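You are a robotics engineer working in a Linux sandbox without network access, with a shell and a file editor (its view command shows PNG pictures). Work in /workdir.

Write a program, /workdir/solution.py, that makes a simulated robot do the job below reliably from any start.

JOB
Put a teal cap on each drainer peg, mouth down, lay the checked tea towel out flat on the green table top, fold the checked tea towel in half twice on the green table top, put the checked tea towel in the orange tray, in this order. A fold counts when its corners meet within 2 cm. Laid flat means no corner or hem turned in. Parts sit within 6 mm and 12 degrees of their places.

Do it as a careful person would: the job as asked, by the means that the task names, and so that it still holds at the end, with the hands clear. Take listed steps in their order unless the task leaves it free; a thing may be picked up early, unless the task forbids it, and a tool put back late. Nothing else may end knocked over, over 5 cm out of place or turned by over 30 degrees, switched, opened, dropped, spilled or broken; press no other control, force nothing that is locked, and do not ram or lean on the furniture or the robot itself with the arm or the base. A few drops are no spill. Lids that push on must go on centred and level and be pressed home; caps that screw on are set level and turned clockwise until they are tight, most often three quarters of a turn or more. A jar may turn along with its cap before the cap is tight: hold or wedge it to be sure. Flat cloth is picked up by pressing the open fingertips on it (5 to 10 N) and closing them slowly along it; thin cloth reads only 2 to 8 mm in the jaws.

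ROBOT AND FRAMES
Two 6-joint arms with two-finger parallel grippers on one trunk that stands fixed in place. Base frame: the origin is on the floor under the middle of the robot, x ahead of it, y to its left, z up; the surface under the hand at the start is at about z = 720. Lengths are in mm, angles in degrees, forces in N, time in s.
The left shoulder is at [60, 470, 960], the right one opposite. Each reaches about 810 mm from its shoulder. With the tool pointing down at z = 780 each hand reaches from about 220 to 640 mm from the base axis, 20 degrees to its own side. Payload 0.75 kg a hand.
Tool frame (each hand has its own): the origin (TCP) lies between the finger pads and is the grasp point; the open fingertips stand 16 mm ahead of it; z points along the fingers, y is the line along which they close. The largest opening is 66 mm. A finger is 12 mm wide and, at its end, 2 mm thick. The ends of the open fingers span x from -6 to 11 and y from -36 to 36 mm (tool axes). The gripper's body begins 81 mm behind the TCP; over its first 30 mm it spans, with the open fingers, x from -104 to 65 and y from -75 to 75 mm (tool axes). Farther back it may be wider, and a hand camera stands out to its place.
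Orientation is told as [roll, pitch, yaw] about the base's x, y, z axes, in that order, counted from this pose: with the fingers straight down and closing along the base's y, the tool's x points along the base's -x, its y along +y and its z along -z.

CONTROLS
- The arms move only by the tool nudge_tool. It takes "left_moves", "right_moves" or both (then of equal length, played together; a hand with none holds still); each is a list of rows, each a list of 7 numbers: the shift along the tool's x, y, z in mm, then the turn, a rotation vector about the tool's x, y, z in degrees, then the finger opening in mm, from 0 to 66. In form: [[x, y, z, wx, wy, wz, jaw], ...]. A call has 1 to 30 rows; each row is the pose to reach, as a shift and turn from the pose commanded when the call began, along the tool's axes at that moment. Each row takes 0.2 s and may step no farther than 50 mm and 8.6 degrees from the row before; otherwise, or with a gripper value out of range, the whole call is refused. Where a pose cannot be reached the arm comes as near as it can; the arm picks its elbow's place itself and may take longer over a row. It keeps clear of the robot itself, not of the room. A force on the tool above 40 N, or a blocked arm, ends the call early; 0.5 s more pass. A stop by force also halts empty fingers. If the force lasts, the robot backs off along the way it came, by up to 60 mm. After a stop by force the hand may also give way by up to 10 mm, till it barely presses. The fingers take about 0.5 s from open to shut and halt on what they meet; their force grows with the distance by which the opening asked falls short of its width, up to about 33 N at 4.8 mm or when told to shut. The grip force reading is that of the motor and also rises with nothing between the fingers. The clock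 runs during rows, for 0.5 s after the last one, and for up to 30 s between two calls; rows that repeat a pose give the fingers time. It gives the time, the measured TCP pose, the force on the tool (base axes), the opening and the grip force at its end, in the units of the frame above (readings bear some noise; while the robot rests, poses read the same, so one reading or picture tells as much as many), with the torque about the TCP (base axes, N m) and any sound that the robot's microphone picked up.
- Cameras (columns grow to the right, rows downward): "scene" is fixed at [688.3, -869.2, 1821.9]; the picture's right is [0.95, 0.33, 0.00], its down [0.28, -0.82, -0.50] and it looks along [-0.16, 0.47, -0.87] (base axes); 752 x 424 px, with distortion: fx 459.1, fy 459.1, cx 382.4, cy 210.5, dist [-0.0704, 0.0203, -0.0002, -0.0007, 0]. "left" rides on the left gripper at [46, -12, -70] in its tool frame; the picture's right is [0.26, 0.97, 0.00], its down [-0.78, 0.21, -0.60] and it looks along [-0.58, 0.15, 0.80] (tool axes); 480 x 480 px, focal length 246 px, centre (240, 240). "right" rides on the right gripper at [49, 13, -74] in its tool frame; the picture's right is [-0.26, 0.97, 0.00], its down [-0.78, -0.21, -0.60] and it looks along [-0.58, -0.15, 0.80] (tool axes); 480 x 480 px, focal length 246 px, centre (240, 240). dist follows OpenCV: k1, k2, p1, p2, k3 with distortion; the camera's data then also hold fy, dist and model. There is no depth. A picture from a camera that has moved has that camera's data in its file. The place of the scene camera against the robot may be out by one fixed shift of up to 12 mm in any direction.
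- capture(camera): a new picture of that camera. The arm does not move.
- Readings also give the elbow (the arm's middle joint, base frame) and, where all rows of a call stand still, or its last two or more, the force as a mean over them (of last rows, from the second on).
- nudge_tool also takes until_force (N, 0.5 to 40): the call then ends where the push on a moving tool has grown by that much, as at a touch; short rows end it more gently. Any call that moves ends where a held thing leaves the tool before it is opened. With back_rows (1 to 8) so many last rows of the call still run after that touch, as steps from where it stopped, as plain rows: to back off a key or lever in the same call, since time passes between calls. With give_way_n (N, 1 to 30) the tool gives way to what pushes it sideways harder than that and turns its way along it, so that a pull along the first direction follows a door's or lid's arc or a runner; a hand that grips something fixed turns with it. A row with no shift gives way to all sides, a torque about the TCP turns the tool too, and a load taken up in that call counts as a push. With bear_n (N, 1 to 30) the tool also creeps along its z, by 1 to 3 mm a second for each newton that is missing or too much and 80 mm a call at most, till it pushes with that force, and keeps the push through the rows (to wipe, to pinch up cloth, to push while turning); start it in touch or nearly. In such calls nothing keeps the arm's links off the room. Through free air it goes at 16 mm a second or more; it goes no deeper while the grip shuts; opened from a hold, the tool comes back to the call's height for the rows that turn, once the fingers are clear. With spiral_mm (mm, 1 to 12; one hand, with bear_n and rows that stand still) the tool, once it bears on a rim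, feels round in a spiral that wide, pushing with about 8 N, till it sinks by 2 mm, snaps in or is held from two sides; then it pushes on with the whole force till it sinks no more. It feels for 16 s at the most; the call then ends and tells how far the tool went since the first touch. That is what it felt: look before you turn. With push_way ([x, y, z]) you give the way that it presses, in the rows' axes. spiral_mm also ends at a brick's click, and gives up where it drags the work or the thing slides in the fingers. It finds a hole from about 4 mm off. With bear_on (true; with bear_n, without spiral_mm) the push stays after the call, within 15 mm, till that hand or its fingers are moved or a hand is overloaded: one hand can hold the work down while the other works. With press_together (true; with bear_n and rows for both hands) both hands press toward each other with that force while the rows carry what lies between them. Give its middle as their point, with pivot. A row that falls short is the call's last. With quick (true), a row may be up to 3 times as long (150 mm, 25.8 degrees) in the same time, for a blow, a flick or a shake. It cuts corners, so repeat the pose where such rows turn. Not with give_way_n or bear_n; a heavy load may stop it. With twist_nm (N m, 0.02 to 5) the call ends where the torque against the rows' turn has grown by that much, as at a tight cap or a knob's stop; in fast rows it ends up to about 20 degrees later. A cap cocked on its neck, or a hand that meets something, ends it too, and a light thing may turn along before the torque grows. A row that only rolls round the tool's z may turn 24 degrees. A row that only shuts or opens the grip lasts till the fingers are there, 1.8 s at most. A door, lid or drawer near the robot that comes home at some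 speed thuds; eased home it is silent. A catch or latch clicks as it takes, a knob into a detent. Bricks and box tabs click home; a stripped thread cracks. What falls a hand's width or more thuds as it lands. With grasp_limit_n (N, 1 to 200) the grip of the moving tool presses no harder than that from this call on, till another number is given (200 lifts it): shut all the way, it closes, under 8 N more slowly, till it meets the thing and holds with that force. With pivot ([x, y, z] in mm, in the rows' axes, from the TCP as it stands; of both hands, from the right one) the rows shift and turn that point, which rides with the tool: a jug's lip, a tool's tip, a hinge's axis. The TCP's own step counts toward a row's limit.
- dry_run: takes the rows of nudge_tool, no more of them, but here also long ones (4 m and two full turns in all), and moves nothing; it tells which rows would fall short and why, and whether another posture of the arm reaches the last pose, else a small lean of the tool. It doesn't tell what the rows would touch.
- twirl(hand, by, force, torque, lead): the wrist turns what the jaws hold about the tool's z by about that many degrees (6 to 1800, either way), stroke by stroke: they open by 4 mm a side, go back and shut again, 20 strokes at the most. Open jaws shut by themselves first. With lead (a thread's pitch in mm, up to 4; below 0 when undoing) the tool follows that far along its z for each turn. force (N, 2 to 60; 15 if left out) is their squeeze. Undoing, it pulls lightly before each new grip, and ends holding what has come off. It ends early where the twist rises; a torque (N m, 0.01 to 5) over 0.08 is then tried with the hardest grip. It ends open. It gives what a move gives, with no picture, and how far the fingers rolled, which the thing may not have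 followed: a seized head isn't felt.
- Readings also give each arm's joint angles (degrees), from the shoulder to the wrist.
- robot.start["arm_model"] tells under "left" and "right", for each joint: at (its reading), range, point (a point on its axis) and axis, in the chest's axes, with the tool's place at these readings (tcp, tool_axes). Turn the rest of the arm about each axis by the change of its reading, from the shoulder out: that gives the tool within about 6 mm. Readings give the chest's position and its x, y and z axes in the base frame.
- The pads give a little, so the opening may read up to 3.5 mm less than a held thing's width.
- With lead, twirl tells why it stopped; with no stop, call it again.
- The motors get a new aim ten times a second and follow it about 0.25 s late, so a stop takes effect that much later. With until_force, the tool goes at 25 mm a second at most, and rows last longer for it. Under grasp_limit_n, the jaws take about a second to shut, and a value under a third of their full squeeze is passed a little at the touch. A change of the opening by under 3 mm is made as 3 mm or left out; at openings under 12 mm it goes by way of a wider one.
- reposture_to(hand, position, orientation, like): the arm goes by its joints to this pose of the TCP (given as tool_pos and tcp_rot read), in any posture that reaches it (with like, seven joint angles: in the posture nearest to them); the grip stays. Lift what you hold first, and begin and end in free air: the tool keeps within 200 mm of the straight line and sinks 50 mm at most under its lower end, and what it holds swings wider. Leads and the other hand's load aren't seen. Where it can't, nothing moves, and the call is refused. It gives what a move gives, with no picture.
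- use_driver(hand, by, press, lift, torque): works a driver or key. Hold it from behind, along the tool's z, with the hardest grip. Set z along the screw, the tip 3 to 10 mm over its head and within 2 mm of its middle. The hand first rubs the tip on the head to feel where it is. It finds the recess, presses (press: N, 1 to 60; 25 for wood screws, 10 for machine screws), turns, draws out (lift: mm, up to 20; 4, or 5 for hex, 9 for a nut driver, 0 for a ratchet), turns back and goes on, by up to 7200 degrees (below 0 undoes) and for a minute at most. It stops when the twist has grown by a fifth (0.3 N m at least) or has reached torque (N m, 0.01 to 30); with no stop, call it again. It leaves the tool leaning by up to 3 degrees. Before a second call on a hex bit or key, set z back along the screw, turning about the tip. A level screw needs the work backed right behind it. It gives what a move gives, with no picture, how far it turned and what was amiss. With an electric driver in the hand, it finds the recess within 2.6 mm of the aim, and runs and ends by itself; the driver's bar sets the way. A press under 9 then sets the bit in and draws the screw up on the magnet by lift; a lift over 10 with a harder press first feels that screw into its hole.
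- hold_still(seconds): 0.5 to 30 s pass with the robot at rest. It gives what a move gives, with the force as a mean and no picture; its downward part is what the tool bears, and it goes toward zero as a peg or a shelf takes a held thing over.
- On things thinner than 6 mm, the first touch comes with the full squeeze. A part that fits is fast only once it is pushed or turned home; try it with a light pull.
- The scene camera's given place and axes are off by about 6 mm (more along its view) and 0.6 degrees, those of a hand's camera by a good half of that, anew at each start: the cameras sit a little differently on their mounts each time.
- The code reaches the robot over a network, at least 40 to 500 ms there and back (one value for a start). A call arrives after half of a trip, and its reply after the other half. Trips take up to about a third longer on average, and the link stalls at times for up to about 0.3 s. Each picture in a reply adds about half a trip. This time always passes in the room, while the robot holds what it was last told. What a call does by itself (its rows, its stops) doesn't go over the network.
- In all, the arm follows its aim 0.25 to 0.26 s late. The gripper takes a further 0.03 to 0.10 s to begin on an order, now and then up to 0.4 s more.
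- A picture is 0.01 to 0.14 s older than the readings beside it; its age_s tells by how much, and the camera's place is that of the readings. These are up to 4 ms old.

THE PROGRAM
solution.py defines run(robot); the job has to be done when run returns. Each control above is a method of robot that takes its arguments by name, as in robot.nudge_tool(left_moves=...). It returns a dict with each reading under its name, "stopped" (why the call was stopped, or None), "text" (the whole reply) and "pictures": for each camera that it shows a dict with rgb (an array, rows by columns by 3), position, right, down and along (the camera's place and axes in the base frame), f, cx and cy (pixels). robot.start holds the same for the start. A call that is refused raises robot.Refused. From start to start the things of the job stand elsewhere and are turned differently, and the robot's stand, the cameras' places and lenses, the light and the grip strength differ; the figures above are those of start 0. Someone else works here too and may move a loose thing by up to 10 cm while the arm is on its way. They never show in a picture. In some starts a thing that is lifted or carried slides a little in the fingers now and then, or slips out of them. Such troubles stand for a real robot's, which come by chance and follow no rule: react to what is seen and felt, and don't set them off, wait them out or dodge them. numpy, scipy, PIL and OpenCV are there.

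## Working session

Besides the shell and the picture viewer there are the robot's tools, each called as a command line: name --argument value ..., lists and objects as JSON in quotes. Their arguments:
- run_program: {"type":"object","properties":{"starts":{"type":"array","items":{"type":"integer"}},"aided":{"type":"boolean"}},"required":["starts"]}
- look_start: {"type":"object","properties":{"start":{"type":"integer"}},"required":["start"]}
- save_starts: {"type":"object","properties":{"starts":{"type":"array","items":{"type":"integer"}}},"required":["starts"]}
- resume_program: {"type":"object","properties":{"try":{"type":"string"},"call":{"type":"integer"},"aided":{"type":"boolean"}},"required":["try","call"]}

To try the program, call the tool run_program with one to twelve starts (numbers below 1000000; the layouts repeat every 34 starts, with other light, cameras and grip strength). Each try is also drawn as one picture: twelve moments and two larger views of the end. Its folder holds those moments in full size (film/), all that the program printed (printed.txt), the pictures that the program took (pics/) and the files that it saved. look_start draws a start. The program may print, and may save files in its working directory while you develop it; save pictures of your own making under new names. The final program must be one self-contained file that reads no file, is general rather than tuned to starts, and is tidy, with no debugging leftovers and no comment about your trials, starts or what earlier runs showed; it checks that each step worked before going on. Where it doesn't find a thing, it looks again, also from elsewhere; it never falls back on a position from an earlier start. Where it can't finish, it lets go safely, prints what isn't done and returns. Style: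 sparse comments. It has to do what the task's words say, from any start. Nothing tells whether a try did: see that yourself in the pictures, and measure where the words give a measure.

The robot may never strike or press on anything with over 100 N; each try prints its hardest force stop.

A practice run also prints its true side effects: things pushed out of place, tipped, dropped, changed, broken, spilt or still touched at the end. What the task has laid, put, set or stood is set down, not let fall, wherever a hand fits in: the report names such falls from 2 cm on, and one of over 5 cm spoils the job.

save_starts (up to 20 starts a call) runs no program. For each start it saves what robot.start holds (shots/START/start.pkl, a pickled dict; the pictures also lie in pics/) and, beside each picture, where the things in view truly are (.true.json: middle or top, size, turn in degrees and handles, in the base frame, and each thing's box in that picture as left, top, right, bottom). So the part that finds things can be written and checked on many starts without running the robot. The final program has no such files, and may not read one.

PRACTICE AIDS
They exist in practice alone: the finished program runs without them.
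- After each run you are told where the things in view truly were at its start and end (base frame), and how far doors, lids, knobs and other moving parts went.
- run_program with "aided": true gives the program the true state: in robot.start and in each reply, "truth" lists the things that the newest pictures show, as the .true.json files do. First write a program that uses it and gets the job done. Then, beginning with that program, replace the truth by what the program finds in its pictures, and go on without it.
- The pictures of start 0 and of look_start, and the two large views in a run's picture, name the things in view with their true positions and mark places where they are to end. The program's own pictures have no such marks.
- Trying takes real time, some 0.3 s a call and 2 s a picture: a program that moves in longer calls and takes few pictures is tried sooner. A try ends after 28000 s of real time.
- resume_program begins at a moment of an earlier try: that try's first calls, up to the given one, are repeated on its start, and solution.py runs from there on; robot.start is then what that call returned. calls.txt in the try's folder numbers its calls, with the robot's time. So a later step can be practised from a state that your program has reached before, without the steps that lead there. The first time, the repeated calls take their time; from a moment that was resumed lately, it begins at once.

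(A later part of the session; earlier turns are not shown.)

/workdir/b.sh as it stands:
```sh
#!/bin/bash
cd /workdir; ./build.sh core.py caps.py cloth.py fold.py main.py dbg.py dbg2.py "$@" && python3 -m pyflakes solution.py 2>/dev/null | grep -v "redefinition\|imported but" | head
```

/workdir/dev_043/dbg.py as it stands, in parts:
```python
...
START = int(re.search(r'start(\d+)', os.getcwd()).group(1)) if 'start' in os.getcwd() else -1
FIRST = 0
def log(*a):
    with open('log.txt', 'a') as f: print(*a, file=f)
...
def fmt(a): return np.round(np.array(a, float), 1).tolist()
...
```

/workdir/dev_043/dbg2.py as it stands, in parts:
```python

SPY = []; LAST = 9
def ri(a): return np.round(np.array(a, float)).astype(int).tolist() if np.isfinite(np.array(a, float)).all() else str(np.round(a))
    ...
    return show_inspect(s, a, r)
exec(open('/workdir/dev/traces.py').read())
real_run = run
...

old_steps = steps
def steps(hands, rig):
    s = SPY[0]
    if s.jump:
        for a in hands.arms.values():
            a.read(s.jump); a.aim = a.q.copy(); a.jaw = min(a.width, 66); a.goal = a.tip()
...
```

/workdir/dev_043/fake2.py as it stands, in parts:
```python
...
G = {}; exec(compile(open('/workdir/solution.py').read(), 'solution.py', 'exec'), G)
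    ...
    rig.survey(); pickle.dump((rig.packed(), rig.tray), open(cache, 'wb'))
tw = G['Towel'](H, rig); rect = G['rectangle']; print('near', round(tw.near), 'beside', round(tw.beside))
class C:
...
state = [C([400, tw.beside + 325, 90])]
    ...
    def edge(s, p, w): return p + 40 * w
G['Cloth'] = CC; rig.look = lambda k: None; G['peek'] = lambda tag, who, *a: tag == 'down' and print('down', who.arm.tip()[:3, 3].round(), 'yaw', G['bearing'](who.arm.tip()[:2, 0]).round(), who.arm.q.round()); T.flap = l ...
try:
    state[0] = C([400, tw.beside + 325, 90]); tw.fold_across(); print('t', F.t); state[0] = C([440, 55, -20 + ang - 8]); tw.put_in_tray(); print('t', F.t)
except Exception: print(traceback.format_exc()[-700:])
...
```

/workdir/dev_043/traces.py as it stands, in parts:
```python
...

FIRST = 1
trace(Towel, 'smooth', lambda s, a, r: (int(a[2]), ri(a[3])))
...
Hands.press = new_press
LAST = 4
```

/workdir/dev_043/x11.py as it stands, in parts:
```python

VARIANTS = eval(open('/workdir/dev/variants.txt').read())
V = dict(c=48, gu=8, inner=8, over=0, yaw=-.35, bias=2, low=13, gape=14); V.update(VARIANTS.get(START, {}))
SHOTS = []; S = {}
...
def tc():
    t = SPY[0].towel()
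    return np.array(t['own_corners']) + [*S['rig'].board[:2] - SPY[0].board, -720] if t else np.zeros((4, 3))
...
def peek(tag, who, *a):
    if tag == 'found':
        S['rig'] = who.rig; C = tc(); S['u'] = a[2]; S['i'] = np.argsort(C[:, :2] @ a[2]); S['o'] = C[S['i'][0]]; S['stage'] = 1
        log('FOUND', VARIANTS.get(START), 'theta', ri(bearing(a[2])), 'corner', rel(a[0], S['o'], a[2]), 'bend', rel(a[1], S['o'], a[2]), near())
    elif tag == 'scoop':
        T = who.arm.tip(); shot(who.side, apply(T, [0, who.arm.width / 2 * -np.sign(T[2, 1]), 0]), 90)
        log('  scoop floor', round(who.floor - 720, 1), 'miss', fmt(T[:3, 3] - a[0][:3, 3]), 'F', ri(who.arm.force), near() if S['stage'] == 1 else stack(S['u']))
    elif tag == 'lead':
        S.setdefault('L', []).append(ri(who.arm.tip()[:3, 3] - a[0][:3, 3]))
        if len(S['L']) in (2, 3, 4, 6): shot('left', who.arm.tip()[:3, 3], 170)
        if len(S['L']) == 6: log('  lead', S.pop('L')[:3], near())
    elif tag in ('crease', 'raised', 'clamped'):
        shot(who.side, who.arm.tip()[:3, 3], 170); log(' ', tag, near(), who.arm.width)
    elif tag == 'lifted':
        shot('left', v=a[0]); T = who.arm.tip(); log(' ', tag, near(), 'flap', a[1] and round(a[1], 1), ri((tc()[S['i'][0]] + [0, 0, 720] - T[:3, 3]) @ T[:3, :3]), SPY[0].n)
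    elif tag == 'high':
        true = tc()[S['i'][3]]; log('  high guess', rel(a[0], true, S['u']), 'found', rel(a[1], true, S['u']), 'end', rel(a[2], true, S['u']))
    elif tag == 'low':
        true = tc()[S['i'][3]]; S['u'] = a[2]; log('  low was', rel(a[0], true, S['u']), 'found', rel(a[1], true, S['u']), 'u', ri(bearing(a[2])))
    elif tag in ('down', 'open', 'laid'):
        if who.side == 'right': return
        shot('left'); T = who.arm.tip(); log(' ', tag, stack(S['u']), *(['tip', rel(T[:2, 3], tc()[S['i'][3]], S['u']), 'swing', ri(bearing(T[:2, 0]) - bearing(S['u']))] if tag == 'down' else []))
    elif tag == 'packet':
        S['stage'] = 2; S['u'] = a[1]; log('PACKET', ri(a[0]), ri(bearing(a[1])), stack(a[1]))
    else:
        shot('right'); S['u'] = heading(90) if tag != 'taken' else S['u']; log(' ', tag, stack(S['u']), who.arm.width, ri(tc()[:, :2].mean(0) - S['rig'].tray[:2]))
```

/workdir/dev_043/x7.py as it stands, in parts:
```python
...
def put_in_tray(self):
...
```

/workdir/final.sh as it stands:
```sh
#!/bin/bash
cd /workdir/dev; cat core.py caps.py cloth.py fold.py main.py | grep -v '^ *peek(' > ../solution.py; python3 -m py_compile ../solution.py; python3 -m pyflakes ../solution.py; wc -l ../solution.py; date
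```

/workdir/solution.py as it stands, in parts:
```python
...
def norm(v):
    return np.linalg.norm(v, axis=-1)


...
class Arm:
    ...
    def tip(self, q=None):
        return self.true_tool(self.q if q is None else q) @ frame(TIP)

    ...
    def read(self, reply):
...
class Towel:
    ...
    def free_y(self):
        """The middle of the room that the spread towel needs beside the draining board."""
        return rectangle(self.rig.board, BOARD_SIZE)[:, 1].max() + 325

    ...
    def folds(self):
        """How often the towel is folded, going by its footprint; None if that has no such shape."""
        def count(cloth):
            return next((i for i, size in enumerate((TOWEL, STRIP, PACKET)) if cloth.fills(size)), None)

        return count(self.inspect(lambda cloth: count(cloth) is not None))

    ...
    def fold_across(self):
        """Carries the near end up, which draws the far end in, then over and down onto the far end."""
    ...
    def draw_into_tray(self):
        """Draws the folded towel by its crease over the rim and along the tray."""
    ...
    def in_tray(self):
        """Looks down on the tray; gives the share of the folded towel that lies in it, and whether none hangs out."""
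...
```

```bash
cd /workdir && python3 - <<'EOF'
def sub(path, old, new):
    s = open(path).read(); assert old in s, (path, old); open(path, 'w').write(s.replace(old, new))
X, D, T = 'dev/x11.py', 'dev/dbg2.py', 'dev/traces.py'
sub(X, "V = dict(c=48, gu=8, inner=8, over=0, yaw=-.35, bias=2, low=13, gape=14)", "V = dict()")
sub(X, "    if tag == 'found':", """    if tag == 'force':
        who.force = np.array(a[0].get(who.side + '_mean force', a[0][who.side + '_ft_force']))
    elif tag == 'trouble':
        log('TROUBLE', SPY[0].n, ' | '.join(l.strip() for l in traceback.format_exc().split('\\n') if l.strip().startswith('File') or not l.startswith(' '))[-330:].replace('File "solution.py", ', ''))
    elif tag == 'found':""")
sub(X, "ri(tc()[:, :2].mean(0) - S['rig'].tray[:2]))", "ri(tc()[:, :2].mean(0) - S['rig'].tray[:2]), *a)")
s = open(D).read(); s = s[:s.index('old_steps = steps')] + '''old_steps = steps
def steps(hands, rig):
    all_ = old_steps(hands, rig); S['rig'] = rig
    return all_[:1] + all_[1 + FIRST:1 + LAST]
'''
open(D, 'w').write(s)
sub(T, "FIRST = 1", "FIRST = 0"); sub(T, "LAST = 4", "LAST = 9")
s = open(T).read() + "\ntrace(Towel, 'folds', lambda s, a, r: str(r))\ntrace(Rig, 'tray_in_place', lambda s, a, r: None if r else 'TRAY MOVED')\ntrace(Rig, 'calibrate', lambda s, a, r: fmt(np.array(r) * 10))\n"; open(T, 'w').write(s)
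open('dev/variants.txt', 'w').write('{}')
F = 'dev/fake2.py'
sub(F, "print('near', round(tw.near), 'beside', round(tw.beside))", "tw.beside = tw.free_y() - 325; rig.tray_in_place = lambda v: True")
sub(F, "tw.put_in_tray()", "tw.draw_into_tray()")
sub(F, "G['peek'] = lambda tag, who, *a: tag == 'down' and print('down', who.arm.tip()[:3, 3].round(), 'yaw', G['bearing'](who.arm.tip()[:2, 0]).round(), who.arm.q.round())", "G['peek'] = lambda *a: None")
s = open(F).read() + '''
if len(sys.argv) > 3:
    old = H.send; cnt = [0, 0]
    def send(*a, **k):
        r = old(*a, **k); cnt[0] += 1
        if cnt[0] == cnt[1]: raise G['Trouble']('test')
        if cnt[0] > cnt[1] > 0: low.append(min(min(x.tip()[2, 3], G['apply'](x.tip(), G['BODY'])[:, 2].min()) for x in H.arms.values()) - 720)
        return r
    H.send = send
    for k in range(2, 75, 2):
        cnt[:] = 0, k; low = []; state[0] = C([400, tw.beside + 325, 90])
        try: tw.fold_across(); state[0] = C([440, 55, -20]); tw.draw_into_tray(); break
        except G['Trouble'] as e: pass
        res = [G['attempt'](a) for a in (H.set_down, H.back_out, H.unwind)]
        print(k, res, np.round(low), [int(np.linalg.norm(x.tip()[:3, 3] - x.parked[:3, 3])) for x in H.arms.values()])
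'''
open(F, 'w').write(s)
EOF
./b.sh x11.py; export OMP_NUM_THREADS=1; python3 dev/fake2.py 040_start1 8 1 2>&1 | cut -c1-200 | tail -50
```

```text
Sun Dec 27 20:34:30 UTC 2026
fast joint right [ 52.  45. 108. 107.  18. -42.] [ 53.  47. 109. 131.  21. -63.]
50 [None, None, None] [] [4, 2]
fast joint right [ 51.  41. 105.  57.  22.   1.] [ 51.  43. 107.  79.  18. -18.]
fast joint right [ 51.  43. 107.  79.  18. -18.] [ 52.  45. 108. 107.  18. -42.]
fast joint right [ 52.  45. 108. 107.  18. -42.] [ 53.  47. 109. 131.  21. -63.]
52 [None, None, None] [] [4, 2]
fast joint right [ 51.  41. 105.  57.  22.   1.] [ 51.  43. 107.  79.  18. -18.]
fast joint right [ 51.  43. 107.  79.  18. -18.] [ 52.  45. 108. 107.  18. -42.]
fast joint right [ 52.  45. 108. 107.  18. -42.] [ 53.  47. 109. 131.  21. -63.]
54 [None, None, None] [] [4, 2]
fast joint right [ 51.  41. 105.  57.  22.   1.] [ 51.  43. 107.  79.  18. -18.]
fast joint right [ 51.  43. 107.  79.  18. -18.] [ 52.  45. 108. 107.  18. -42.]
fast joint right [ 52.  45. 108. 107.  18. -42.] [ 53.  47. 109. 131.  21. -63.]
56 [None, None, None] [] [4, 2]
fast joint right [ 51.  41. 105.  57.  22.   1.] [ 51.  43. 107.  79.  18. -18.]
fast joint right [ 51.  43. 107.  79.  18. -18.] [ 52.  45. 108. 107.  18. -42.]
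fast joint right [ 52.  45. 108. 107.  18. -42.] [ 53.  47. 109. 131.  21. -63.]
58 [None, None, None] [] [4, 2]
fast joint right [ 51.  41. 105.  57.  22.   1.] [ 51.  43. 107.  79.  18. -18.]
fast joint right [ 51.  43. 107.  79.  18. -18.] [ 52.  45. 108. 107.  18. -42.]
fast joint right [ 52.  45. 108. 107.  18. -42.] [ 53.  47. 109. 131.  21. -63.]
60 [None, None, None] [] [4, 2]
fast joint right [ 51.  41. 105.  57.  22.   1.] [ 51.  43. 107.  79.  18. -18.]
fast joint right [ 51.  43. 107.  79.  18. -18.] [ 52.  45. 108. 107.  18. -42.]
fast joint right [ 52.  45. 108. 107.  18. -42.] [ 53.  47. 109. 131.  21. -63.]
62 [None, None, None] [] [4, 2]
fast joint right [ 51.  41. 105.  57.  22.   1.] [ 51.  43. 107.  79.  18. -18.]
fast joint right [ 51.  43. 107.  79.  18. -18.] [ 52.  45. 108. 107.  18. -42.]
fast joint right [ 52.  45. 108. 107.  18. -42.] [ 53.  47. 109. 131.  21. -63.]
64 [None, None, None] [] [4, 2]
fast joint right [ 51.  41. 105.  57.  22.   1.] [ 51.  43. 107.  79.  18. -18.]
fast joint right [ 51.  43. 107.  79.  18. -18.] [ 52.  45. 108. 107.  18. -42.]
fast joint right [ 52.  45. 108. 107.  18. -42.] [ 53.  47. 109. 131.  21. -63.]
66 [None, None, None] [] [4, 2]
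fast joint right [ 51.  41. 105.  57.  22.   1.] [ 51.  43. 107.  79.  18. -18.]
fast joint right [ 51.  43. 107.  79.  18. -18.] [ 52.  45. 108. 107.  18. -42.]
fast joint right [ 52.  45. 108. 107.  18. -42.] [ 53.  47. 109. 131.  21. -63.]
68 [None, None, None] [] [4, 2]
fast joint right [ 51.  41. 105.  57.  22.   1.] [ 51.  43. 107.  79.  18. -18.]
fast joint right [ 51.  43. 107.  79.  18. -18.] [ 52.  45. 108. 107.  18. -42.]
fast joint right [ 52.  45. 108. 107.  18. -42.] [ 53.  47. 109. 131.  21. -63.]
70 [None, None, None] [] [4, 2]
fast joint right [ 51.  41. 105.  57.  22.   1.] [ 51.  43. 107.  79.  18. -18.]
fast joint right [ 51.  43. 107.  79.  18. -18.] [ 52.  45. 108. 107.  18. -42.]
fast joint right [ 52.  45. 108. 107.  18. -42.] [ 53.  47. 109. 131.  21. -63.]
72 [None, None, None] [] [4, 2]
fast joint right [ 51.  41. 105.  57.  22.   1.] [ 51.  43. 107.  79.  18. -18.]
fast joint right [ 51.  43. 107.  79.  18. -18.] [ 52.  45. 108. 107.  18. -42.]
fast joint right [ 52.  45. 108. 107.  18. -42.] [ 53.  47. 109. 131.  21. -63.]
74 [None, None, None] [] [4, 2]
```

```bash
cd /workdir && export OMP_NUM_THREADS=1; python3 dev/fake2.py 040_start1 8 1 2>&1 | grep -v "fast joint" | cut -c1-200 | head -42
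```

```text
t 102.79999999999997
t 158.19999999999993
left [ 10.  -9.  49.   1.  23. -66.] [ 54.  63. 133. 158.  90. 152.]
right [ -15.   13.   47.  -10.   16. -107.] [ 58.  66. 119. 156.  92. 143.]
2 [None, None, None] [  3.   3. 158. 185. 178.] [4, 3]
4 [None, None, None] [-11. -11. 140. 182. 178.] [4, 4]
6 [None, None, None] [ -8.  -8. 142. 182. 178.] [4, 4]
8 [None, None, None] [-28. -28. 115. 159. 178.] [4, 3]
10 [None, None, None] [ -4.  -4. 146. 184. 178.] [4, 3]
12 [None, None, None] [129. 160. 178.] [4, 5]
14 [None, None, None] [129. 160. 178.] [4, 4]
16 [None, None, None] [111. 160. 178.] [4, 4]
18 [None, None, None] [108. 160. 178.] [4, 4]
20 [None, None, None] [-55. -55.  75. 160. 178.] [4, 4]
22 [None, None, None] [-66. -66.  51. 135. 178.] [5, 4]
24 [None, None, None] [-78. -78.  39. 129. 178.] [4, 3]
26 [None, None, None] [-92. -92.  26. 123. 178.] [4, 3]
28 [None, None, None] [] [4, 2]
30 [None, None, None] [] [4, 2]
32 [None, None, None] [] [4, 2]
34 [None, None, None] [] [4, 2]
36 [None, None, None] [] [4, 2]
38 [None, None, None] [] [4, 2]
40 [None, None, None] [] [4, 2]
42 [None, None, None] [] [4, 2]
44 [None, None, None] [] [4, 2]
46 [None, None, None] [] [4, 2]
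48 [None, None, None] [] [4, 2]
50 [None, None, None] [] [4, 2]
52 [None, None, None] [] [4, 2]
54 [None, None, None] [] [4, 2]
56 [None, None, None] [] [4, 2]
58 [None, None, None] [] [4, 2]
60 [None, None, None] [] [4, 2]
62 [None, None, None] [] [4, 2]
64 [None, None, None] [] [4, 2]
66 [None, None, None] [] [4, 2]
68 [None, None, None] [] [4, 2]
70 [None, None, None] [] [4, 2]
72 [None, None, None] [] [4, 2]
74 [None, None, None] [] [4, 2]
```

```bash
cd /workdir && sed -i 's/cnt\[:\] = 0, k; low = \[\];/cnt[:] = 0, k; low = []; tw.left.floor = tw.right.floor = 725.;/' dev/fake2.py && export OMP_NUM_THREADS=1; python3 dev/fake2.py 040_start1 8 1 2>&1 | grep -v "fast joint" | cut -c1-200 | head -42
```

```text
t 102.79999999999997
t 158.19999999999993
left [ 10.  -9.  49.   1.  23. -66.] [ 54.  63. 133. 158.  90. 152.]
right [ -15.   13.   47.  -10.   16. -107.] [ 58.  66. 119. 156.  92. 143.]
2 [None, None, None] [  3.   3. 158. 185. 178.] [4, 3]
4 [None, None, None] [-11. -11. 140. 182. 178.] [4, 4]
6 [None, None, None] [ -8.  -8. 142. 182. 178.] [4, 4]
8 [None, None, None] [-28. -28. 115. 159. 178.] [4, 3]
10 [None, None, None] [ -4.  -4. 146. 184. 178.] [4, 3]
12 [None, None, None] [157. 178.] [4, 4]
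14 [None, None, None] [140. 165. 178.] [4, 4]
16 [None, None, None] [137. 165. 178.] [4, 4]
18 [None, None, None] [140. 165. 178.] [4, 4]
20 [None, None, None] [ -6.  -6. 110. 165. 178.] [4, 4]
22 [None, None, None] [ -6.  -6. 110. 167. 178.] [5, 4]
24 [None, None, None] [ -6.  -6. 110. 167. 178.] [4, 4]
26 [None, None, None] [ -6.  -6. 110. 167. 178.] [4, 4]
28 [None, None, None] [ -0.  -0. 115. 170. 178.] [4, 4]
30 [None, None, None] [ -2.  -2. 120. 177. 178.] [4, 4]
32 [None, None, None] [  0.   0. 134. 171. 178.] [4, 4]
34 [None, None, None] [ -0.  -0. 130. 162. 178.] [4, 4]
36 [None, None, None] [ -0.  -0. 135. 162. 178.] [4, 4]
38 [None, None, None] [  1.   1. 132. 179. 178.] [4, 4]
40 [None, None, None] [  5.   5. 143. 166. 178.] [4, 3]
42 [None, None, None] [ -1.  -1. 135. 168. 178.] [4, 3]
44 [None, None, None] [ 11.  11. 159. 184. 178.] [4, 4]
46 [None, None, None] [ 11.  11. 159. 184. 178.] [4, 4]
48 [None, None, None] [167. 184. 178.] [4, 4]
50 [None, None, None] [180. 178.] [4, 4]
52 [None, None, None] [192. 178.] [4, 4]
54 [None, None, None] [ -2.  -2. 148. 186. 179.] [2, 2]
56 [None, None, None] [ -1.  -1. 153. 184. 178.] [3, 2]
58 [None, None, None] [ -1.  -1. 153. 181. 178.] [2, 2]
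60 [None, None, None] [162. 175. 179.] [3, 2]
62 [None, None, None] [181. 181. 179.] [2, 2]
64 [None, None, None] [144. 170. 179.] [3, 2]
66 [None, None, None] [146. 168. 179.] [2, 2]
68 [None, None, None] [ -4.  -4. 125. 166. 179.] [3, 2]
70 [None, None, None] [  3.   3. 149. 174. 180.] [2, 1]
```

```bash
cd /workdir && ./final.sh 2>&1 | tail -2; grep -c "peek\|V\[" solution.py
```

```text
1555 ../solution.py
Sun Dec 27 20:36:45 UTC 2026
0
```

run_program --starts '[200,201,202,203,204,205,206,207,208,209,210,211]' --aided false

```text
start 200: the program ran to its end; ended at 416 s after 287 calls; force stops 0; side effects: none; picture: runs/044_start200/film.png
truly, at the start (base frame, mm): teal bottle cap middle [335.0, -518.0, 734.0], turned -90.0 degrees; teal bottle cap middle [325.0, -459.0, 734.0], turned -40.0 degrees; teal bottle cap middle [335.0, -400.0, 734.0], turned 10.0 degrees; teal bottle cap middle [325.0, -341.0, 734.0], turned 60.0 degrees; teal bottle cap middle [335.0, -282.0, 734.0], turned 110.0 degrees; checked tea towel middle [460.0, 200.0, 720.0], its own corners [[220.0, 91.0, 676.0], [645.0, -2.0, 722.0], [720.0, 306.0, 721.0], [267.0, 398.0, 721.0]], 100% lying open; green table top top [548.0, -200.0, 720.0], turned -90.0 degrees; orange tray top [613.0, -400.0, 724.0], turned 0.0 degrees; cap drainer middle [420.0, -400.0, 746.0], turned 0.0 degrees; draining board middle [378.0, -400.0, 724.0], turned 0.0 degrees
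truly, at the end (base frame, mm): teal bottle cap middle [420.0, -499.0, 759.0], turned -90.0 degrees; teal bottle cap middle [419.0, -450.0, 759.0], turned -40.0 degrees; teal bottle cap middle [421.0, -400.0, 759.0], turned 10.0 degrees; teal bottle cap middle [420.0, -350.0, 759.0], turned 60.0 degrees; teal bottle cap middle [420.0, -299.0, 759.0], turned 111.0 degrees; checked tea towel middle [614.0, -408.0, 728.0], its own corners [[536.0, -294.0, 727.0], [530.0, -308.0, 728.0], [525.0, -306.0, 729.0], [537.0, -305.0, 725.0]], 27% lying open; green table top top [548.0, -200.0, 720.0], turned -90.0 degrees; orange tray top [613.0, -400.0, 724.0], turned 0.0 degrees; draining board middle [378.0, -400.0, 724.0], turned 0.0 degrees; cap drainer middle [420.0, -400.0, 746.0], turned 0.0 degrees; orange tray middle [613.0, -400.0, 735.0], turned 0.0 degrees; folded yellow t-shirt middle [471.0, -688.0, 751.0], turned -89.0 degrees; folded yellow t-shirt middle [469.0, -685.0, 730.0], turned -91.0 degrees
The job is done.

start 201: the program ran to its end; ended at 474 s after 286 calls; force stops 0; side effects: none; picture: runs/044_start201/film.png
truly, at the start (base frame, mm): teal bottle cap middle [285.0, -468.0, 734.0], turned -90.0 degrees; teal bottle cap middle [275.0, -409.0, 734.0], turned -40.0 degrees; teal bottle cap middle [285.0, -350.0, 734.0], turned 10.0 degrees; teal bottle cap middle [275.0, -291.0, 734.0], turned 60.0 degrees; teal bottle cap middle [285.0, -232.0, 734.0], turned 110.0 degrees; checked tea towel middle [446.0, 260.0, 721.0], its own corners [[182.0, 140.0, 720.0], [639.0, 66.0, 722.0], [701.0, 376.0, 721.0], [245.0, 450.0, 721.0]], 100% lying open; green table top top [498.0, -150.0, 720.0], turned -90.0 degrees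; orange tray top [563.0, -350.0, 724.0], turned 0.0 degrees; cap drainer middle [370.0, -350.0, 746.0], turned 0.0 degrees; draining board middle [328.0, -350.0, 724.0], turned 0.0 degrees; orange tray middle [563.0, -350.0, 735.0], turned 0.0 degrees; folded yellow t-shirt middle [421.0, -638.0, 751.0], turned -89.0 degrees; folded yellow t-shirt middle [419.0, -635.0, 730.0], turned -91.0 degrees
truly, at the end (base frame, mm): teal bottle cap middle [370.0, -450.0, 759.0], turned -89.0 degrees; teal bottle cap middle [370.0, -400.0, 759.0], turned -40.0 degrees; teal bottle cap middle [370.0, -350.0, 759.0], turned 10.0 degrees; teal bottle cap middle [369.0, -300.0, 759.0], turned 60.0 degrees; teal bottle cap middle [371.0, -247.0, 759.0], turned 110.0 degrees; checked tea towel middle [558.0, -366.0, 729.0], its own corners [[484.0, -252.0, 725.0], [477.0, -262.0, 727.0], [468.0, -265.0, 728.0], [483.0, -267.0, 725.0]], 27% lying open; green table top top [498.0, -150.0, 720.0], turned -90.0 degrees; orange tray top [563.0, -350.0, 724.0], turned 0.0 degrees; cap drainer middle [370.0, -350.0, 746.0], turned 0.0 degrees; draining board middle [328.0, -350.0, 724.0], turned 0.0 degrees; folded yellow t-shirt middle [421.0, -638.0, 751.0], turned -89.0 degrees; folded yellow t-shirt middle [419.0, -635.0, 730.0], turned -91.0 degrees; orange tray middle [563.0, -350.0, 735.0], turned 0.0 degrees
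The job is done.

start 202: the program ran to its end; ended at 459 s after 288 calls; force stops 0; side effects: none; picture: runs/044_start202/film.png
truly, at the start (base frame, mm): teal bottle cap middle [335.0, -518.0, 734.0], turned -90.0 degrees; teal bottle cap middle [325.0, -459.0, 734.0], turned -40.0 degrees; teal bottle cap middle [335.0, -400.0, 734.0], turned 10.0 degrees; teal bottle cap middle [325.0, -341.0, 734.0], turned 60.0 degrees; teal bottle cap middle [335.0, -282.0, 734.0], turned 110.0 degrees; checked tea towel middle [463.0, 194.0, 721.0], its own corners [[230.0, 24.0, 715.0], [691.0, 43.0, 722.0], [690.0, 359.0, 721.0], [229.0, 340.0, 715.0]], 100% lying open; green table top top [548.0, -200.0, 720.0], turned -90.0 degrees; orange tray top [613.0, -400.0, 724.0], turned 0.0 degrees; draining board middle [378.0, -400.0, 724.0], turned 0.0 degrees; cap drainer middle [420.0, -400.0, 746.0], turned 0.0 degrees; orange tray middle [613.0, -400.0, 735.0], turned 0.0 degrees; folded yellow t-shirt middle [471.0, -688.0, 751.0], turned -89.0 degrees; folded yellow t-shirt middle [469.0, -685.0, 730.0], turned -91.0 degrees
truly, at the end (base frame, mm): teal bottle cap middle [420.0, -500.0, 759.0], turned -94.0 degrees; teal bottle cap middle [421.0, -450.0, 759.0], turned -42.0 degrees; teal bottle cap middle [420.0, -399.0, 759.0], turned 10.0 degrees; teal bottle cap middle [419.0, -349.0, 759.0], turned 60.0 degrees; teal bottle cap middle [421.0, -298.0, 759.0], turned 110.0 degrees; checked tea towel middle [619.0, -421.0, 729.0], its own corners [[547.0, -312.0, 725.0], [539.0, -318.0, 727.0], [534.0, -306.0, 726.0], [546.0, -325.0, 725.0]], 27% lying open; green table top top [548.0, -200.0, 720.0], turned -90.0 degrees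; orange tray top [613.0, -400.0, 724.0], turned 0.0 degrees; draining board middle [378.0, -400.0, 724.0], turned 0.0 degrees; cap drainer middle [420.0, -400.0, 746.0], turned 0.0 degrees; orange tray middle [613.0, -400.0, 735.0], turned 0.0 degrees; folded yellow t-shirt middle [471.0, -688.0, 751.0], turned -89.0 degrees; folded yellow t-shirt middle [469.0, -685.0, 730.0], turned -91.0 degrees
The job is done.

start 203: the program ran to its end; ended at 418 s after 295 calls; force stops 0; side effects: none; picture: runs/044_start203/film.png
truly, at the start (base frame, mm): teal bottle cap middle [335.0, -518.0, 734.0], turned -90.0 degrees; teal bottle cap middle [325.0, -459.0, 734.0], turned -40.0 degrees; teal bottle cap middle [335.0, -400.0, 734.0], turned 10.0 degrees; teal bottle cap middle [325.0, -341.0, 734.0], turned 60.0 degrees; teal bottle cap middle [335.0, -282.0, 734.0], turned 110.0 degrees; checked tea towel middle [462.0, 138.0, 720.0], its own corners [[219.0, 21.0, 683.0], [654.0, -58.0, 722.0], [718.0, 252.0, 721.0], [262.0, 330.0, 721.0]], 100% lying open; green table top top [548.0, -200.0, 720.0], turned -90.0 degrees; orange tray top [613.0, -400.0, 724.0], turned 0.0 degrees; cap drainer middle [420.0, -400.0, 746.0], turned 0.0 degrees; draining board middle [378.0, -400.0, 724.0], turned 0.0 degrees; orange tray middle [613.0, -400.0, 735.0], turned 0.0 degrees; folded yellow t-shirt middle [471.0, -688.0, 751.0], turned -89.0 degrees; folded yellow t-shirt middle [469.0, -685.0, 730.0], turned -91.0 degrees
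truly, at the end (base frame, mm): teal bottle cap middle [419.0, -499.0, 759.0], turned -90.0 degrees; teal bottle cap middle [420.0, -450.0, 759.0], turned -44.0 degrees; teal bottle cap middle [421.0, -401.0, 759.0], turned 10.0 degrees; teal bottle cap middle [422.0, -350.0, 759.0], turned 60.0 degrees; teal bottle cap middle [418.0, -299.0, 759.0], turned 110.0 degrees; checked tea towel middle [621.0, -424.0, 728.0], its own corners [[558.0, -302.0, 726.0], [555.0, -310.0, 727.0], [547.0, -308.0, 728.0], [557.0, -315.0, 725.0]], 27% lying open; green table top top [548.0, -200.0, 720.0], turned -90.0 degrees; orange tray top [613.0, -400.0, 724.0], turned 0.0 degrees; draining board middle [378.0, -400.0, 724.0], turned 0.0 degrees; cap drainer middle [420.0, -400.0, 746.0], turned 0.0 degrees; orange tray middle [613.0, -400.0, 735.0], turned 0.0 degrees; folded yellow t-shirt middle [471.0, -688.0, 751.0], turned -89.0 degrees; folded yellow t-shirt middle [469.0, -685.0, 730.0], turned -91.0 degrees
The job is done.

start 204: the program ran to its end; ended at 502 s after 296 calls; force stops 0; side effects: none; picture: runs/044_start204/film.png
truly, at the start (base frame, mm): teal bottle cap middle [335.0, -518.0, 734.0], turned -90.0 degrees; teal bottle cap middle [325.0, -459.0, 734.0], turned -40.0 degrees; teal bottle cap middle [335.0, -400.0, 734.0], turned 10.0 degrees; teal bottle cap middle [325.0, -341.0, 734.0], turned 60.0 degrees; teal bottle cap middle [335.0, -282.0, 734.0], turned 110.0 degrees; checked tea towel middle [448.0, 188.0, 720.0], its own corners [[234.0, -5.0, 716.0], [691.0, 62.0, 722.0], [657.0, 376.0, 721.0], [230.0, 308.0, 678.0]], 100% lying open; green table top top [548.0, -200.0, 720.0], turned -90.0 degrees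; orange tray top [613.0, -400.0, 724.0], turned 0.0 degrees; cap drainer middle [420.0, -400.0, 746.0], turned 0.0 degrees; draining board middle [378.0, -400.0, 724.0], turned 0.0 degrees; orange tray middle [613.0, -400.0, 735.0], turned 0.0 degrees
truly, at the end (base frame, mm): teal bottle cap middle [421.0, -500.0, 759.0], turned -90.0 degrees; teal bottle cap middle [421.0, -451.0, 759.0], turned -40.0 degrees; teal bottle cap middle [420.0, -399.0, 759.0], turned 11.0 degrees; teal bottle cap middle [422.0, -349.0, 759.0], turned 60.0 degrees; teal bottle cap middle [420.0, -299.0, 759.0], turned 111.0 degrees; checked tea towel middle [616.0, -415.0, 728.0], its own corners [[536.0, -305.0, 725.0], [540.0, -308.0, 727.0], [534.0, -305.0, 728.0], [535.0, -320.0, 725.0]], 26% lying open; green table top top [548.0, -200.0, 720.0], turned -90.0 degrees; orange tray top [613.0, -400.0, 724.0], turned 0.0 degrees; draining board middle [378.0, -400.0, 724.0], turned 0.0 degrees; cap drainer middle [420.0, -400.0, 746.0], turned 0.0 degrees; orange tray middle [613.0, -400.0, 735.0], turned 0.0 degrees; folded yellow t-shirt middle [471.0, -688.0, 751.0], turned -89.0 degrees; folded yellow t-shirt middle [469.0, -685.0, 730.0], turned -91.0 degrees
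The job is done.

start 205: the program ran to its end; ended at 477 s after 309 calls; force stops 0; side effects: none; picture: runs/044_start205/film.png
truly, at the start (base frame, mm): teal bottle cap middle [285.0, -468.0, 734.0], turned -90.0 degrees; teal bottle cap middle [275.0, -409.0, 734.0], turned -40.0 degrees; teal bottle cap middle [285.0, -350.0, 734.0], turned 10.0 degrees; teal bottle cap middle [275.0, -291.0, 734.0], turned 60.0 degrees; teal bottle cap middle [285.0, -232.0, 734.0], turned 110.0 degrees; checked tea towel middle [418.0, 239.0, 720.0], its own corners [[165.0, 168.0, 673.0], [573.0, 13.0, 722.0], [690.0, 307.0, 721.0], [254.0, 462.0, 721.0]], 100% lying open; green table top top [498.0, -150.0, 720.0], turned -90.0 degrees; orange tray top [563.0, -350.0, 724.0], turned 0.0 degrees; cap drainer middle [370.0, -350.0, 746.0], turned 0.0 degrees; draining board middle [328.0, -350.0, 724.0], turned 0.0 degrees; orange tray middle [563.0, -350.0, 735.0], turned 0.0 degrees; folded yellow t-shirt middle [421.0, -638.0, 751.0], turned -89.0 degrees; folded yellow t-shirt middle [419.0, -635.0, 730.0], turned -91.0 degrees
truly, at the end (base frame, mm): teal bottle cap middle [371.0, -450.0, 759.0], turned -91.0 degrees; teal bottle cap middle [374.0, -398.0, 759.0], turned -40.0 degrees; teal bottle cap middle [370.0, -350.0, 759.0], turned 9.0 degrees; teal bottle cap middle [372.0, -300.0, 759.0], turned 63.0 degrees; teal bottle cap middle [370.0, -249.0, 759.0], turned 110.0 degrees; checked tea towel middle [558.0, -368.0, 728.0], its own corners [[479.0, -255.0, 725.0], [473.0, -268.0, 728.0], [463.0, -270.0, 730.0], [478.0, -271.0, 725.0]], 27% lying open; green table top top [498.0, -150.0, 720.0], turned -90.0 degrees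; orange tray top [563.0, -350.0, 724.0], turned 0.0 degrees; cap drainer middle [371.0, -350.0, 746.0], turned 0.0 degrees; draining board middle [328.0, -350.0, 724.0], turned 0.0 degrees; folded yellow t-shirt middle [421.0, -638.0, 751.0], turned -89.0 degrees; folded yellow t-shirt middle [419.0, -635.0, 730.0], turned -91.0 degrees; orange tray middle [563.0, -350.0, 735.0], turned 0.0 degrees
The job is done.

start 206: the program ran to its end; ended at 512 s after 320 calls; force stops 0; side effects: none; picture: runs/044_start206/film.png
truly, at the start (base frame, mm): teal bottle cap middle [285.0, -468.0, 734.0], turned -90.0 degrees; teal bottle cap middle [275.0, -409.0, 734.0], turned -40.0 degrees; teal bottle cap middle [285.0, -350.0, 734.0], turned 10.0 degrees; teal bottle cap middle [275.0, -291.0, 734.0], turned 60.0 degrees; teal bottle cap middle [285.0, -232.0, 734.0], turned 110.0 degrees; checked tea towel middle [403.0, 267.0, 720.0], its own corners [[173.0, 186.0, 658.0], [566.0, 47.0, 722.0], [672.0, 346.0, 721.0], [231.0, 474.0, 698.0]], 100% lying open; green table top top [498.0, -150.0, 720.0], turned -90.0 degrees; orange tray top [563.0, -350.0, 724.0], turned 0.0 degrees; cap drainer middle [370.0, -350.0, 746.0], turned 0.0 degrees; draining board middle [328.0, -350.0, 724.0], turned 0.0 degrees; orange tray middle [563.0, -350.0, 735.0], turned 0.0 degrees; folded yellow t-shirt middle [421.0, -638.0, 751.0], turned -89.0 degrees; folded yellow t-shirt middle [419.0, -635.0, 730.0], turned -91.0 degrees
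truly, at the end (base frame, mm): teal bottle cap middle [370.0, -450.0, 759.0], turned -91.0 degrees; teal bottle cap middle [370.0, -399.0, 759.0], turned -41.0 degrees; teal bottle cap middle [371.0, -350.0, 759.0], turned 11.0 degrees; teal bottle cap middle [371.0, -299.0, 759.0], turned 60.0 degrees; teal bottle cap middle [369.0, -251.0, 759.0], turned 105.0 degrees; checked tea towel middle [562.0, -351.0, 728.0], its own corners [[493.0, -230.0, 726.0], [492.0, -244.0, 728.0], [486.0, -242.0, 730.0], [489.0, -245.0, 725.0]], 27% lying open; green table top top [498.0, -150.0, 720.0], turned -90.0 degrees; orange tray top [563.0, -350.0, 724.0], turned 0.0 degrees; cap drainer middle [370.0, -350.0, 746.0], turned 0.0 degrees; draining board middle [328.0, -350.0, 724.0], turned 0.0 degrees; folded yellow t-shirt middle [421.0, -638.0, 751.0], turned -89.0 degrees; folded yellow t-shirt middle [419.0, -635.0, 730.0], turned -91.0 degrees; orange tray middle [563.0, -350.0, 735.0], turned 0.0 degrees
The job is done.

start 207: the program ran to its end; ended at 426 s after 298 calls; force stops 0; side effects: none; picture: runs/044_start207/film.png
truly, at the start (base frame, mm): teal bottle cap middle [285.0, -468.0, 734.0], turned -90.0 degrees; teal bottle cap middle [275.0, -409.0, 734.0], turned -40.0 degrees; teal bottle cap middle [285.0, -350.0, 734.0], turned 10.0 degrees; teal bottle cap middle [275.0, -291.0, 734.0], turned 60.0 degrees; teal bottle cap middle [285.0, -232.0, 734.0], turned 110.0 degrees; checked tea towel middle [449.0, 200.0, 721.0], its own corners [[204.0, 46.0, 721.0], [667.0, 34.0, 722.0], [687.0, 350.0, 721.0], [224.0, 362.0, 721.0]], 100% lying open; green table top top [498.0, -150.0, 720.0], turned -90.0 degrees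; orange tray top [563.0, -350.0, 724.0], turned 0.0 degrees; cap drainer middle [370.0, -350.0, 746.0], turned 0.0 degrees; draining board middle [328.0, -350.0, 724.0], turned 0.0 degrees; orange tray middle [563.0, -350.0, 735.0], turned 0.0 degrees; folded yellow t-shirt middle [421.0, -638.0, 751.0], turned -89.0 degrees; folded yellow t-shirt middle [419.0, -635.0, 730.0], turned -91.0 degrees
truly, at the end (base frame, mm): teal bottle cap middle [370.0, -449.0, 759.0], turned -90.0 degrees; teal bottle cap middle [369.0, -400.0, 759.0], turned -41.0 degrees; teal bottle cap middle [368.0, -250.0, 759.0], turned 1.0 degrees; teal bottle cap middle [371.0, -348.0, 759.0], turned 60.0 degrees; teal bottle cap middle [369.0, -300.0, 759.0], turned 111.0 degrees; checked tea towel middle [558.0, -367.0, 729.0], its own corners [[488.0, -250.0, 726.0], [479.0, -261.0, 727.0], [471.0, -268.0, 744.0], [487.0, -264.0, 725.0]], 27% lying open; green table top top [498.0, -150.0, 720.0], turned -90.0 degrees; orange tray top [563.0, -350.0, 724.0], turned 0.0 degrees; cap drainer middle [370.0, -350.0, 746.0], turned 0.0 degrees; draining board middle [328.0, -350.0, 724.0], turned 0.0 degrees; folded yellow t-shirt middle [421.0, -638.0, 751.0], turned -89.0 degrees; folded yellow t-shirt middle [419.0, -635.0, 730.0], turned -91.0 degrees; orange tray middle [563.0, -350.0, 735.0], turned 0.0 degrees
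The job is done.

start 208: the program ran to its end; ended at 513 s after 312 calls; force stops 0; side effects: none; picture: runs/044_start208/film.png
truly, at the start (base frame, mm): teal bottle cap middle [285.0, -468.0, 734.0], turned -90.0 degrees; teal bottle cap middle [275.0, -409.0, 734.0], turned -40.0 degrees; teal bottle cap middle [285.0, -350.0, 734.0], turned 10.0 degrees; teal bottle cap middle [275.0, -291.0, 734.0], turned 60.0 degrees; teal bottle cap middle [285.0, -232.0, 734.0], turned 110.0 degrees; checked tea towel middle [380.0, 229.0, 718.0], its own corners [[182.0, 112.0, 643.0], [569.0, 32.0, 722.0], [635.0, 342.0, 721.0], [182.0, 421.0, 712.0]], 97% lying open; green table top top [498.0, -150.0, 720.0], turned -90.0 degrees; orange tray top [563.0, -350.0, 724.0], turned 0.0 degrees; cap drainer middle [370.0, -350.0, 746.0], turned 0.0 degrees; draining board middle [328.0, -350.0, 724.0], turned 0.0 degrees; orange tray middle [563.0, -350.0, 735.0], turned 0.0 degrees; folded yellow t-shirt middle [421.0, -638.0, 751.0], turned -89.0 degrees; folded yellow t-shirt middle [419.0, -635.0, 730.0], turned -91.0 degrees
truly, at the end (base frame, mm): teal bottle cap middle [370.0, -450.0, 759.0], turned -91.0 degrees; teal bottle cap middle [371.0, -400.0, 759.0], turned -40.0 degrees; teal bottle cap middle [367.0, -351.0, 759.0], turned 12.0 degrees; teal bottle cap middle [369.0, -300.0, 759.0], turned 60.0 degrees; teal bottle cap middle [369.0, -249.0, 759.0], turned 110.0 degrees; checked tea towel middle [562.0, -357.0, 728.0], its own corners [[478.0, -247.0, 726.0], [479.0, -256.0, 728.0], [473.0, -255.0, 730.0], [479.0, -256.0, 725.0]], 27% lying open; orange tray top [563.0, -350.0, 724.0], turned 0.0 degrees; cap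 drainer middle [370.0, -350.0, 746.0], turned 0.0 degrees; draining board middle [328.0, -350.0, 724.0], turned 0.0 degrees; folded yellow t-shirt middle [421.0, -638.0, 751.0], turned -89.0 degrees; folded yellow t-shirt middle [419.0, -635.0, 730.0], turned -91.0 degrees; orange tray middle [563.0, -350.0, 735.0], turned 0.0 degrees; door lever middle [139.0, 772.0, 1021.0], turned to -0.0 degrees (shut 0.0, open 40.0)
truly, parts that move: door lever turns from 0 (shut) to 40 (open) degrees: -0 at the start, -0 to -0 on the way, -0 at the end
The job is done.

start 209: the program ran to its end; ended at 422 s after 289 calls; force stops 0; side effects: none; picture: runs/044_start209/film.png
truly, at the start (base frame, mm): teal bottle cap middle [335.0, -518.0, 734.0], turned -90.0 degrees; teal bottle cap middle [325.0, -459.0, 734.0], turned -40.0 degrees; teal bottle cap middle [335.0, -400.0, 734.0], turned 10.0 degrees; teal bottle cap middle [325.0, -341.0, 734.0], turned 60.0 degrees; teal bottle cap middle [335.0, -282.0, 734.0], turned 110.0 degrees; checked tea towel middle [502.0, 169.0, 721.0], its own corners [[249.0, 29.0, 721.0], [710.0, -9.0, 722.0], [748.0, 305.0, 721.0], [286.0, 343.0, 721.0]], 100% lying open; green table top top [548.0, -200.0, 720.0], turned -90.0 degrees; orange tray top [613.0, -400.0, 724.0], turned 0.0 degrees; draining board middle [378.0, -400.0, 724.0], turned 0.0 degrees; cap drainer middle [420.0, -400.0, 746.0], turned 0.0 degrees
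truly, at the end (base frame, mm): teal bottle cap middle [421.0, -499.0, 759.0], turned -90.0 degrees; teal bottle cap middle [421.0, -450.0, 759.0], turned -41.0 degrees; teal bottle cap middle [419.0, -400.0, 759.0], turned 10.0 degrees; teal bottle cap middle [420.0, -351.0, 759.0], turned 60.0 degrees; teal bottle cap middle [420.0, -299.0, 759.0], turned 110.0 degrees; checked tea towel middle [614.0, -412.0, 728.0], its own corners [[549.0, -292.0, 725.0], [543.0, -302.0, 728.0], [539.0, -302.0, 729.0], [547.0, -302.0, 725.0]], 27% lying open; green table top top [548.0, -200.0, 720.0], turned -90.0 degrees; orange tray top [613.0, -400.0, 724.0], turned 0.0 degrees; draining board middle [378.0, -400.0, 724.0], turned 0.0 degrees; cap drainer middle [420.0, -400.0, 746.0], turned 0.0 degrees; orange tray middle [613.0, -400.0, 735.0], turned 0.0 degrees; folded yellow t-shirt middle [471.0, -688.0, 751.0], turned -89.0 degrees; folded yellow t-shirt middle [469.0, -685.0, 730.0], turned -91.0 degrees
The job is done.

start 210: the program ran to its end; ended at 550 s after 301 calls; force stops 0; side effects: none; picture: runs/044_start210/film.png
truly, at the start (base frame, mm): teal bottle cap middle [335.0, -518.0, 734.0], turned -90.0 degrees; teal bottle cap middle [325.0, -459.0, 734.0], turned -40.0 degrees; teal bottle cap middle [335.0, -400.0, 734.0], turned 10.0 degrees; teal bottle cap middle [325.0, -341.0, 734.0], turned 60.0 degrees; teal bottle cap middle [335.0, -282.0, 734.0], turned 110.0 degrees; checked tea towel middle [449.0, 215.0, 719.0], its own corners [[224.0, 144.0, 651.0], [604.0, -11.0, 722.0], [721.0, 284.0, 721.0], [285.0, 425.0, 694.0]], 100% lying open; green table top top [548.0, -200.0, 720.0], turned -90.0 degrees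; orange tray top [613.0, -400.0, 724.0], turned 0.0 degrees; draining board middle [378.0, -400.0, 724.0], turned 0.0 degrees; cap drainer middle [420.0, -400.0, 746.0], turned 0.0 degrees; folded yellow t-shirt middle [471.0, -688.0, 751.0], turned -89.0 degrees; folded yellow t-shirt middle [469.0, -685.0, 730.0], turned -91.0 degrees; orange tray middle [613.0, -400.0, 735.0], turned 0.0 degrees
truly, at the end (base frame, mm): teal bottle cap middle [424.0, -500.0, 759.0], turned -92.0 degrees; teal bottle cap middle [422.0, -450.0, 759.0], turned -40.0 degrees; teal bottle cap middle [422.0, -400.0, 759.0], turned 10.0 degrees; teal bottle cap middle [419.0, -348.0, 759.0], turned 59.0 degrees; teal bottle cap middle [422.0, -298.0, 759.0], turned 110.0 degrees; checked tea towel middle [618.0, -411.0, 728.0], its own corners [[549.0, -293.0, 726.0], [546.0, -303.0, 728.0], [543.0, -302.0, 731.0], [548.0, -301.0, 725.0]], 27% lying open; green table top top [548.0, -200.0, 720.0], turned -90.0 degrees; orange tray top [613.0, -402.0, 724.0], turned 0.0 degrees; draining board middle [378.0, -400.0, 724.0], turned 0.0 degrees; cap drainer middle [421.0, -400.0, 746.0], turned 0.0 degrees; orange tray middle [613.0, -402.0, 735.0], turned 0.0 degrees; folded yellow t-shirt middle [471.0, -688.0, 751.0], turned -89.0 degrees; folded yellow t-shirt middle [469.0, -685.0, 730.0], turned -91.0 degrees
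The job is done.

start 211: the program ran to its end; ended at 444 s after 315 calls; force stops 0; side effects: none; picture: runs/044_start211/film.png
truly, at the start (base frame, mm): teal bottle cap middle [285.0, -468.0, 734.0], turned -90.0 degrees; teal bottle cap middle [275.0, -409.0, 734.0], turned -40.0 degrees; teal bottle cap middle [285.0, -350.0, 734.0], turned 10.0 degrees; teal bottle cap middle [275.0, -291.0, 734.0], turned 60.0 degrees; teal bottle cap middle [285.0, -232.0, 734.0], turned 110.0 degrees; checked tea towel middle [381.0, 223.0, 718.0], its own corners [[182.0, 94.0, 650.0], [579.0, 35.0, 722.0], [631.0, 348.0, 721.0], [179.0, 406.0, 704.0]], 98% lying open; green table top top [498.0, -150.0, 720.0], turned -90.0 degrees; orange tray top [563.0, -350.0, 724.0], turned 0.0 degrees; cap drainer middle [370.0, -350.0, 746.0], turned 0.0 degrees; draining board middle [328.0, -350.0, 724.0], turned 0.0 degrees; orange tray middle [563.0, -350.0, 735.0], turned 0.0 degrees; folded yellow t-shirt middle [421.0, -638.0, 751.0], turned -89.0 degrees; folded yellow t-shirt middle [419.0, -635.0, 730.0], turned -91.0 degrees
truly, at the end (base frame, mm): teal bottle cap middle [369.0, -450.0, 759.0], turned -90.0 degrees; teal bottle cap middle [370.0, -400.0, 759.0], turned -40.0 degrees; teal bottle cap middle [370.0, -350.0, 759.0], turned 11.0 degrees; teal bottle cap middle [371.0, -299.0, 759.0], turned 60.0 degrees; teal bottle cap middle [370.0, -250.0, 759.0], turned 102.0 degrees; checked tea towel middle [561.0, -367.0, 728.0], its own corners [[485.0, -255.0, 725.0], [476.0, -264.0, 727.0], [469.0, -264.0, 728.0], [485.0, -270.0, 725.0]], 27% lying open; orange tray top [563.0, -350.0, 724.0], turned 0.0 degrees; cap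 drainer middle [370.0, -350.0, 746.0], turned 0.0 degrees; draining board middle [328.0, -350.0, 724.0], turned 0.0 degrees; folded yellow t-shirt middle [421.0, -638.0, 751.0], turned -89.0 degrees; folded yellow t-shirt middle [419.0, -635.0, 730.0], turned -91.0 degrees; orange tray middle [563.0, -350.0, 735.0], turned 0.0 degrees
The job is done.
```

```bash
cd /workdir && cp solution.py dev/final_044.py; ls runs/044_start201/pics | tail -8; ls runs/044_start201/film; cat dev/mont.py dev/pics.py
```

```text
312_right.json
312_right.png
313_scene.json
313_scene.png
316_right.json
316_right.png
318_right.json
318_right.png
00_0s.png
01_40s.png
02_76s.png
03_115s.png
04_164s.png
05_204s.png
06_250s.png
07_290s.png
08_368s.png
09_396s.png
10_424s.png
11_474s.png
import sys
from PIL import Image, ImageDraw
def mont(files, out, cols=3, scale=1.0):
    ims=[Image.open(f).convert('RGB') if isinstance(f,str) else Image.fromarray(f) for f in files]
    ims=[i.resize((int(i.width*scale),int(i.height*scale)),Image.LANCZOS) for i in ims]
    w=max(i.width for i in ims); h=max(i.height for i in ims)
    M=Image.new('RGB',(w*cols,h*((len(ims)+cols-1)//cols)))
    for k,i in enumerate(ims):
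        ImageDraw.Draw(i).text((3,3),files[k].split('/')[-1][:-4] if isinstance(files[k],str) else str(k),fill=(255,0,255),font_size=14)
        M.paste(i,((k%cols)*w,(k//cols)*h))
    M.save(out)
if __name__=='__main__':
    mont(sys.argv[4:],sys.argv[1],int(sys.argv[2]),float(sys.argv[3]))
"""pics.py out cols size x0,y0,x1,y1 run:call[,call] ... : crops of recorded pictures; run: alone lists the captures"""
import sys; sys.path.insert(0,'/workdir/dev')
from ld import *
if sys.argv[1]=='ls':
    for run in sys.argv[2:]:
        print(run, ' '.join('%d%s'%(n,kw['camera'][0]) for n,(name,kw,q) in enumerate(load_rec(run)) if name=='capture' and n>20))
    sys.exit()
out,cols,size=sys.argv[1],int(sys.argv[2]),int(sys.argv[3]); box=list(map(int,sys.argv[4].split(','))); T=[]
for spec in sys.argv[5:]:
    run,calls=spec.split(':'); R=load_rec(run)
    if calls[0]=='-': calls=','.join(str(n) for n in eval('np.array([n for n,r in enumerate(R) if r[1].get("camera")=="left"])[np.r_[%s]]'%calls.replace('~',':')))
    for n in calls.split(','):
        name,kw,q=R[int(n)]; im=q['pictures'][kw['camera']]['rgb'][box[1]:box[3],box[0]:box[2]]
        im=np.clip(im*(215/np.percentile(im,97)),0,255).astype(np.uint8)
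        im=cv2.resize(im,(size,size*(box[3]-box[1])//(box[2]-box[0])),interpolation=cv2.INTER_CUBIC)[...,::-1].copy()
        if os.environ.get('ROT'): im=cv2.rotate(im,cv2.ROTATE_90_CLOCKWISE if os.environ['ROT']=='1' else cv2.ROTATE_90_COUNTERCLOCKWISE)
        cv2.putText(im,run[9:]+':'+n,(3,14),0,.45,(255,0,255),1); T.append(im)
while len(T)%cols: T.append(T[0]*0)
cv2.imwrite(out,np.vstack([np.hstack(T[i:i+cols]) for i in range(0,len(T),cols)]))
```

```bash
cd /workdir && F=""; for s in 200 201 202 203 204 205 206 207 208 209 210 211; do n=$(ls runs/044_start$s/pics/*_scene.png | tail -1); k=$(basename $n | cut -d_ -f1); f=$(ls runs/044_start$s/pics/*_right.png | awk -F/ -v k=$k '{split($NF,a,"_"); if (a[1]+0<k+0) l=$0} END{print l}'); cp $f /tmp/$s.png; F="$F /tmp/$s.png"; done; python3 - <<'EOF'
import cv2, numpy as np
T=[]
for s in range(200,212):
    im=cv2.imread('/tmp/%d.png'%s)[0:330,60:420]; im=np.clip(im*(225/np.percentile(im,98)),0,255).astype(np.uint8); cv2.putText(im,str(s),(3,14),0,.5,(255,0,255),1); T.append(im)
cv2.imwrite('/workdir/v/m.png',np.vstack([np.hstack(T[i:i+4]) for i in range(0,12,4)]))
EOF
```

```text
(no output)
```

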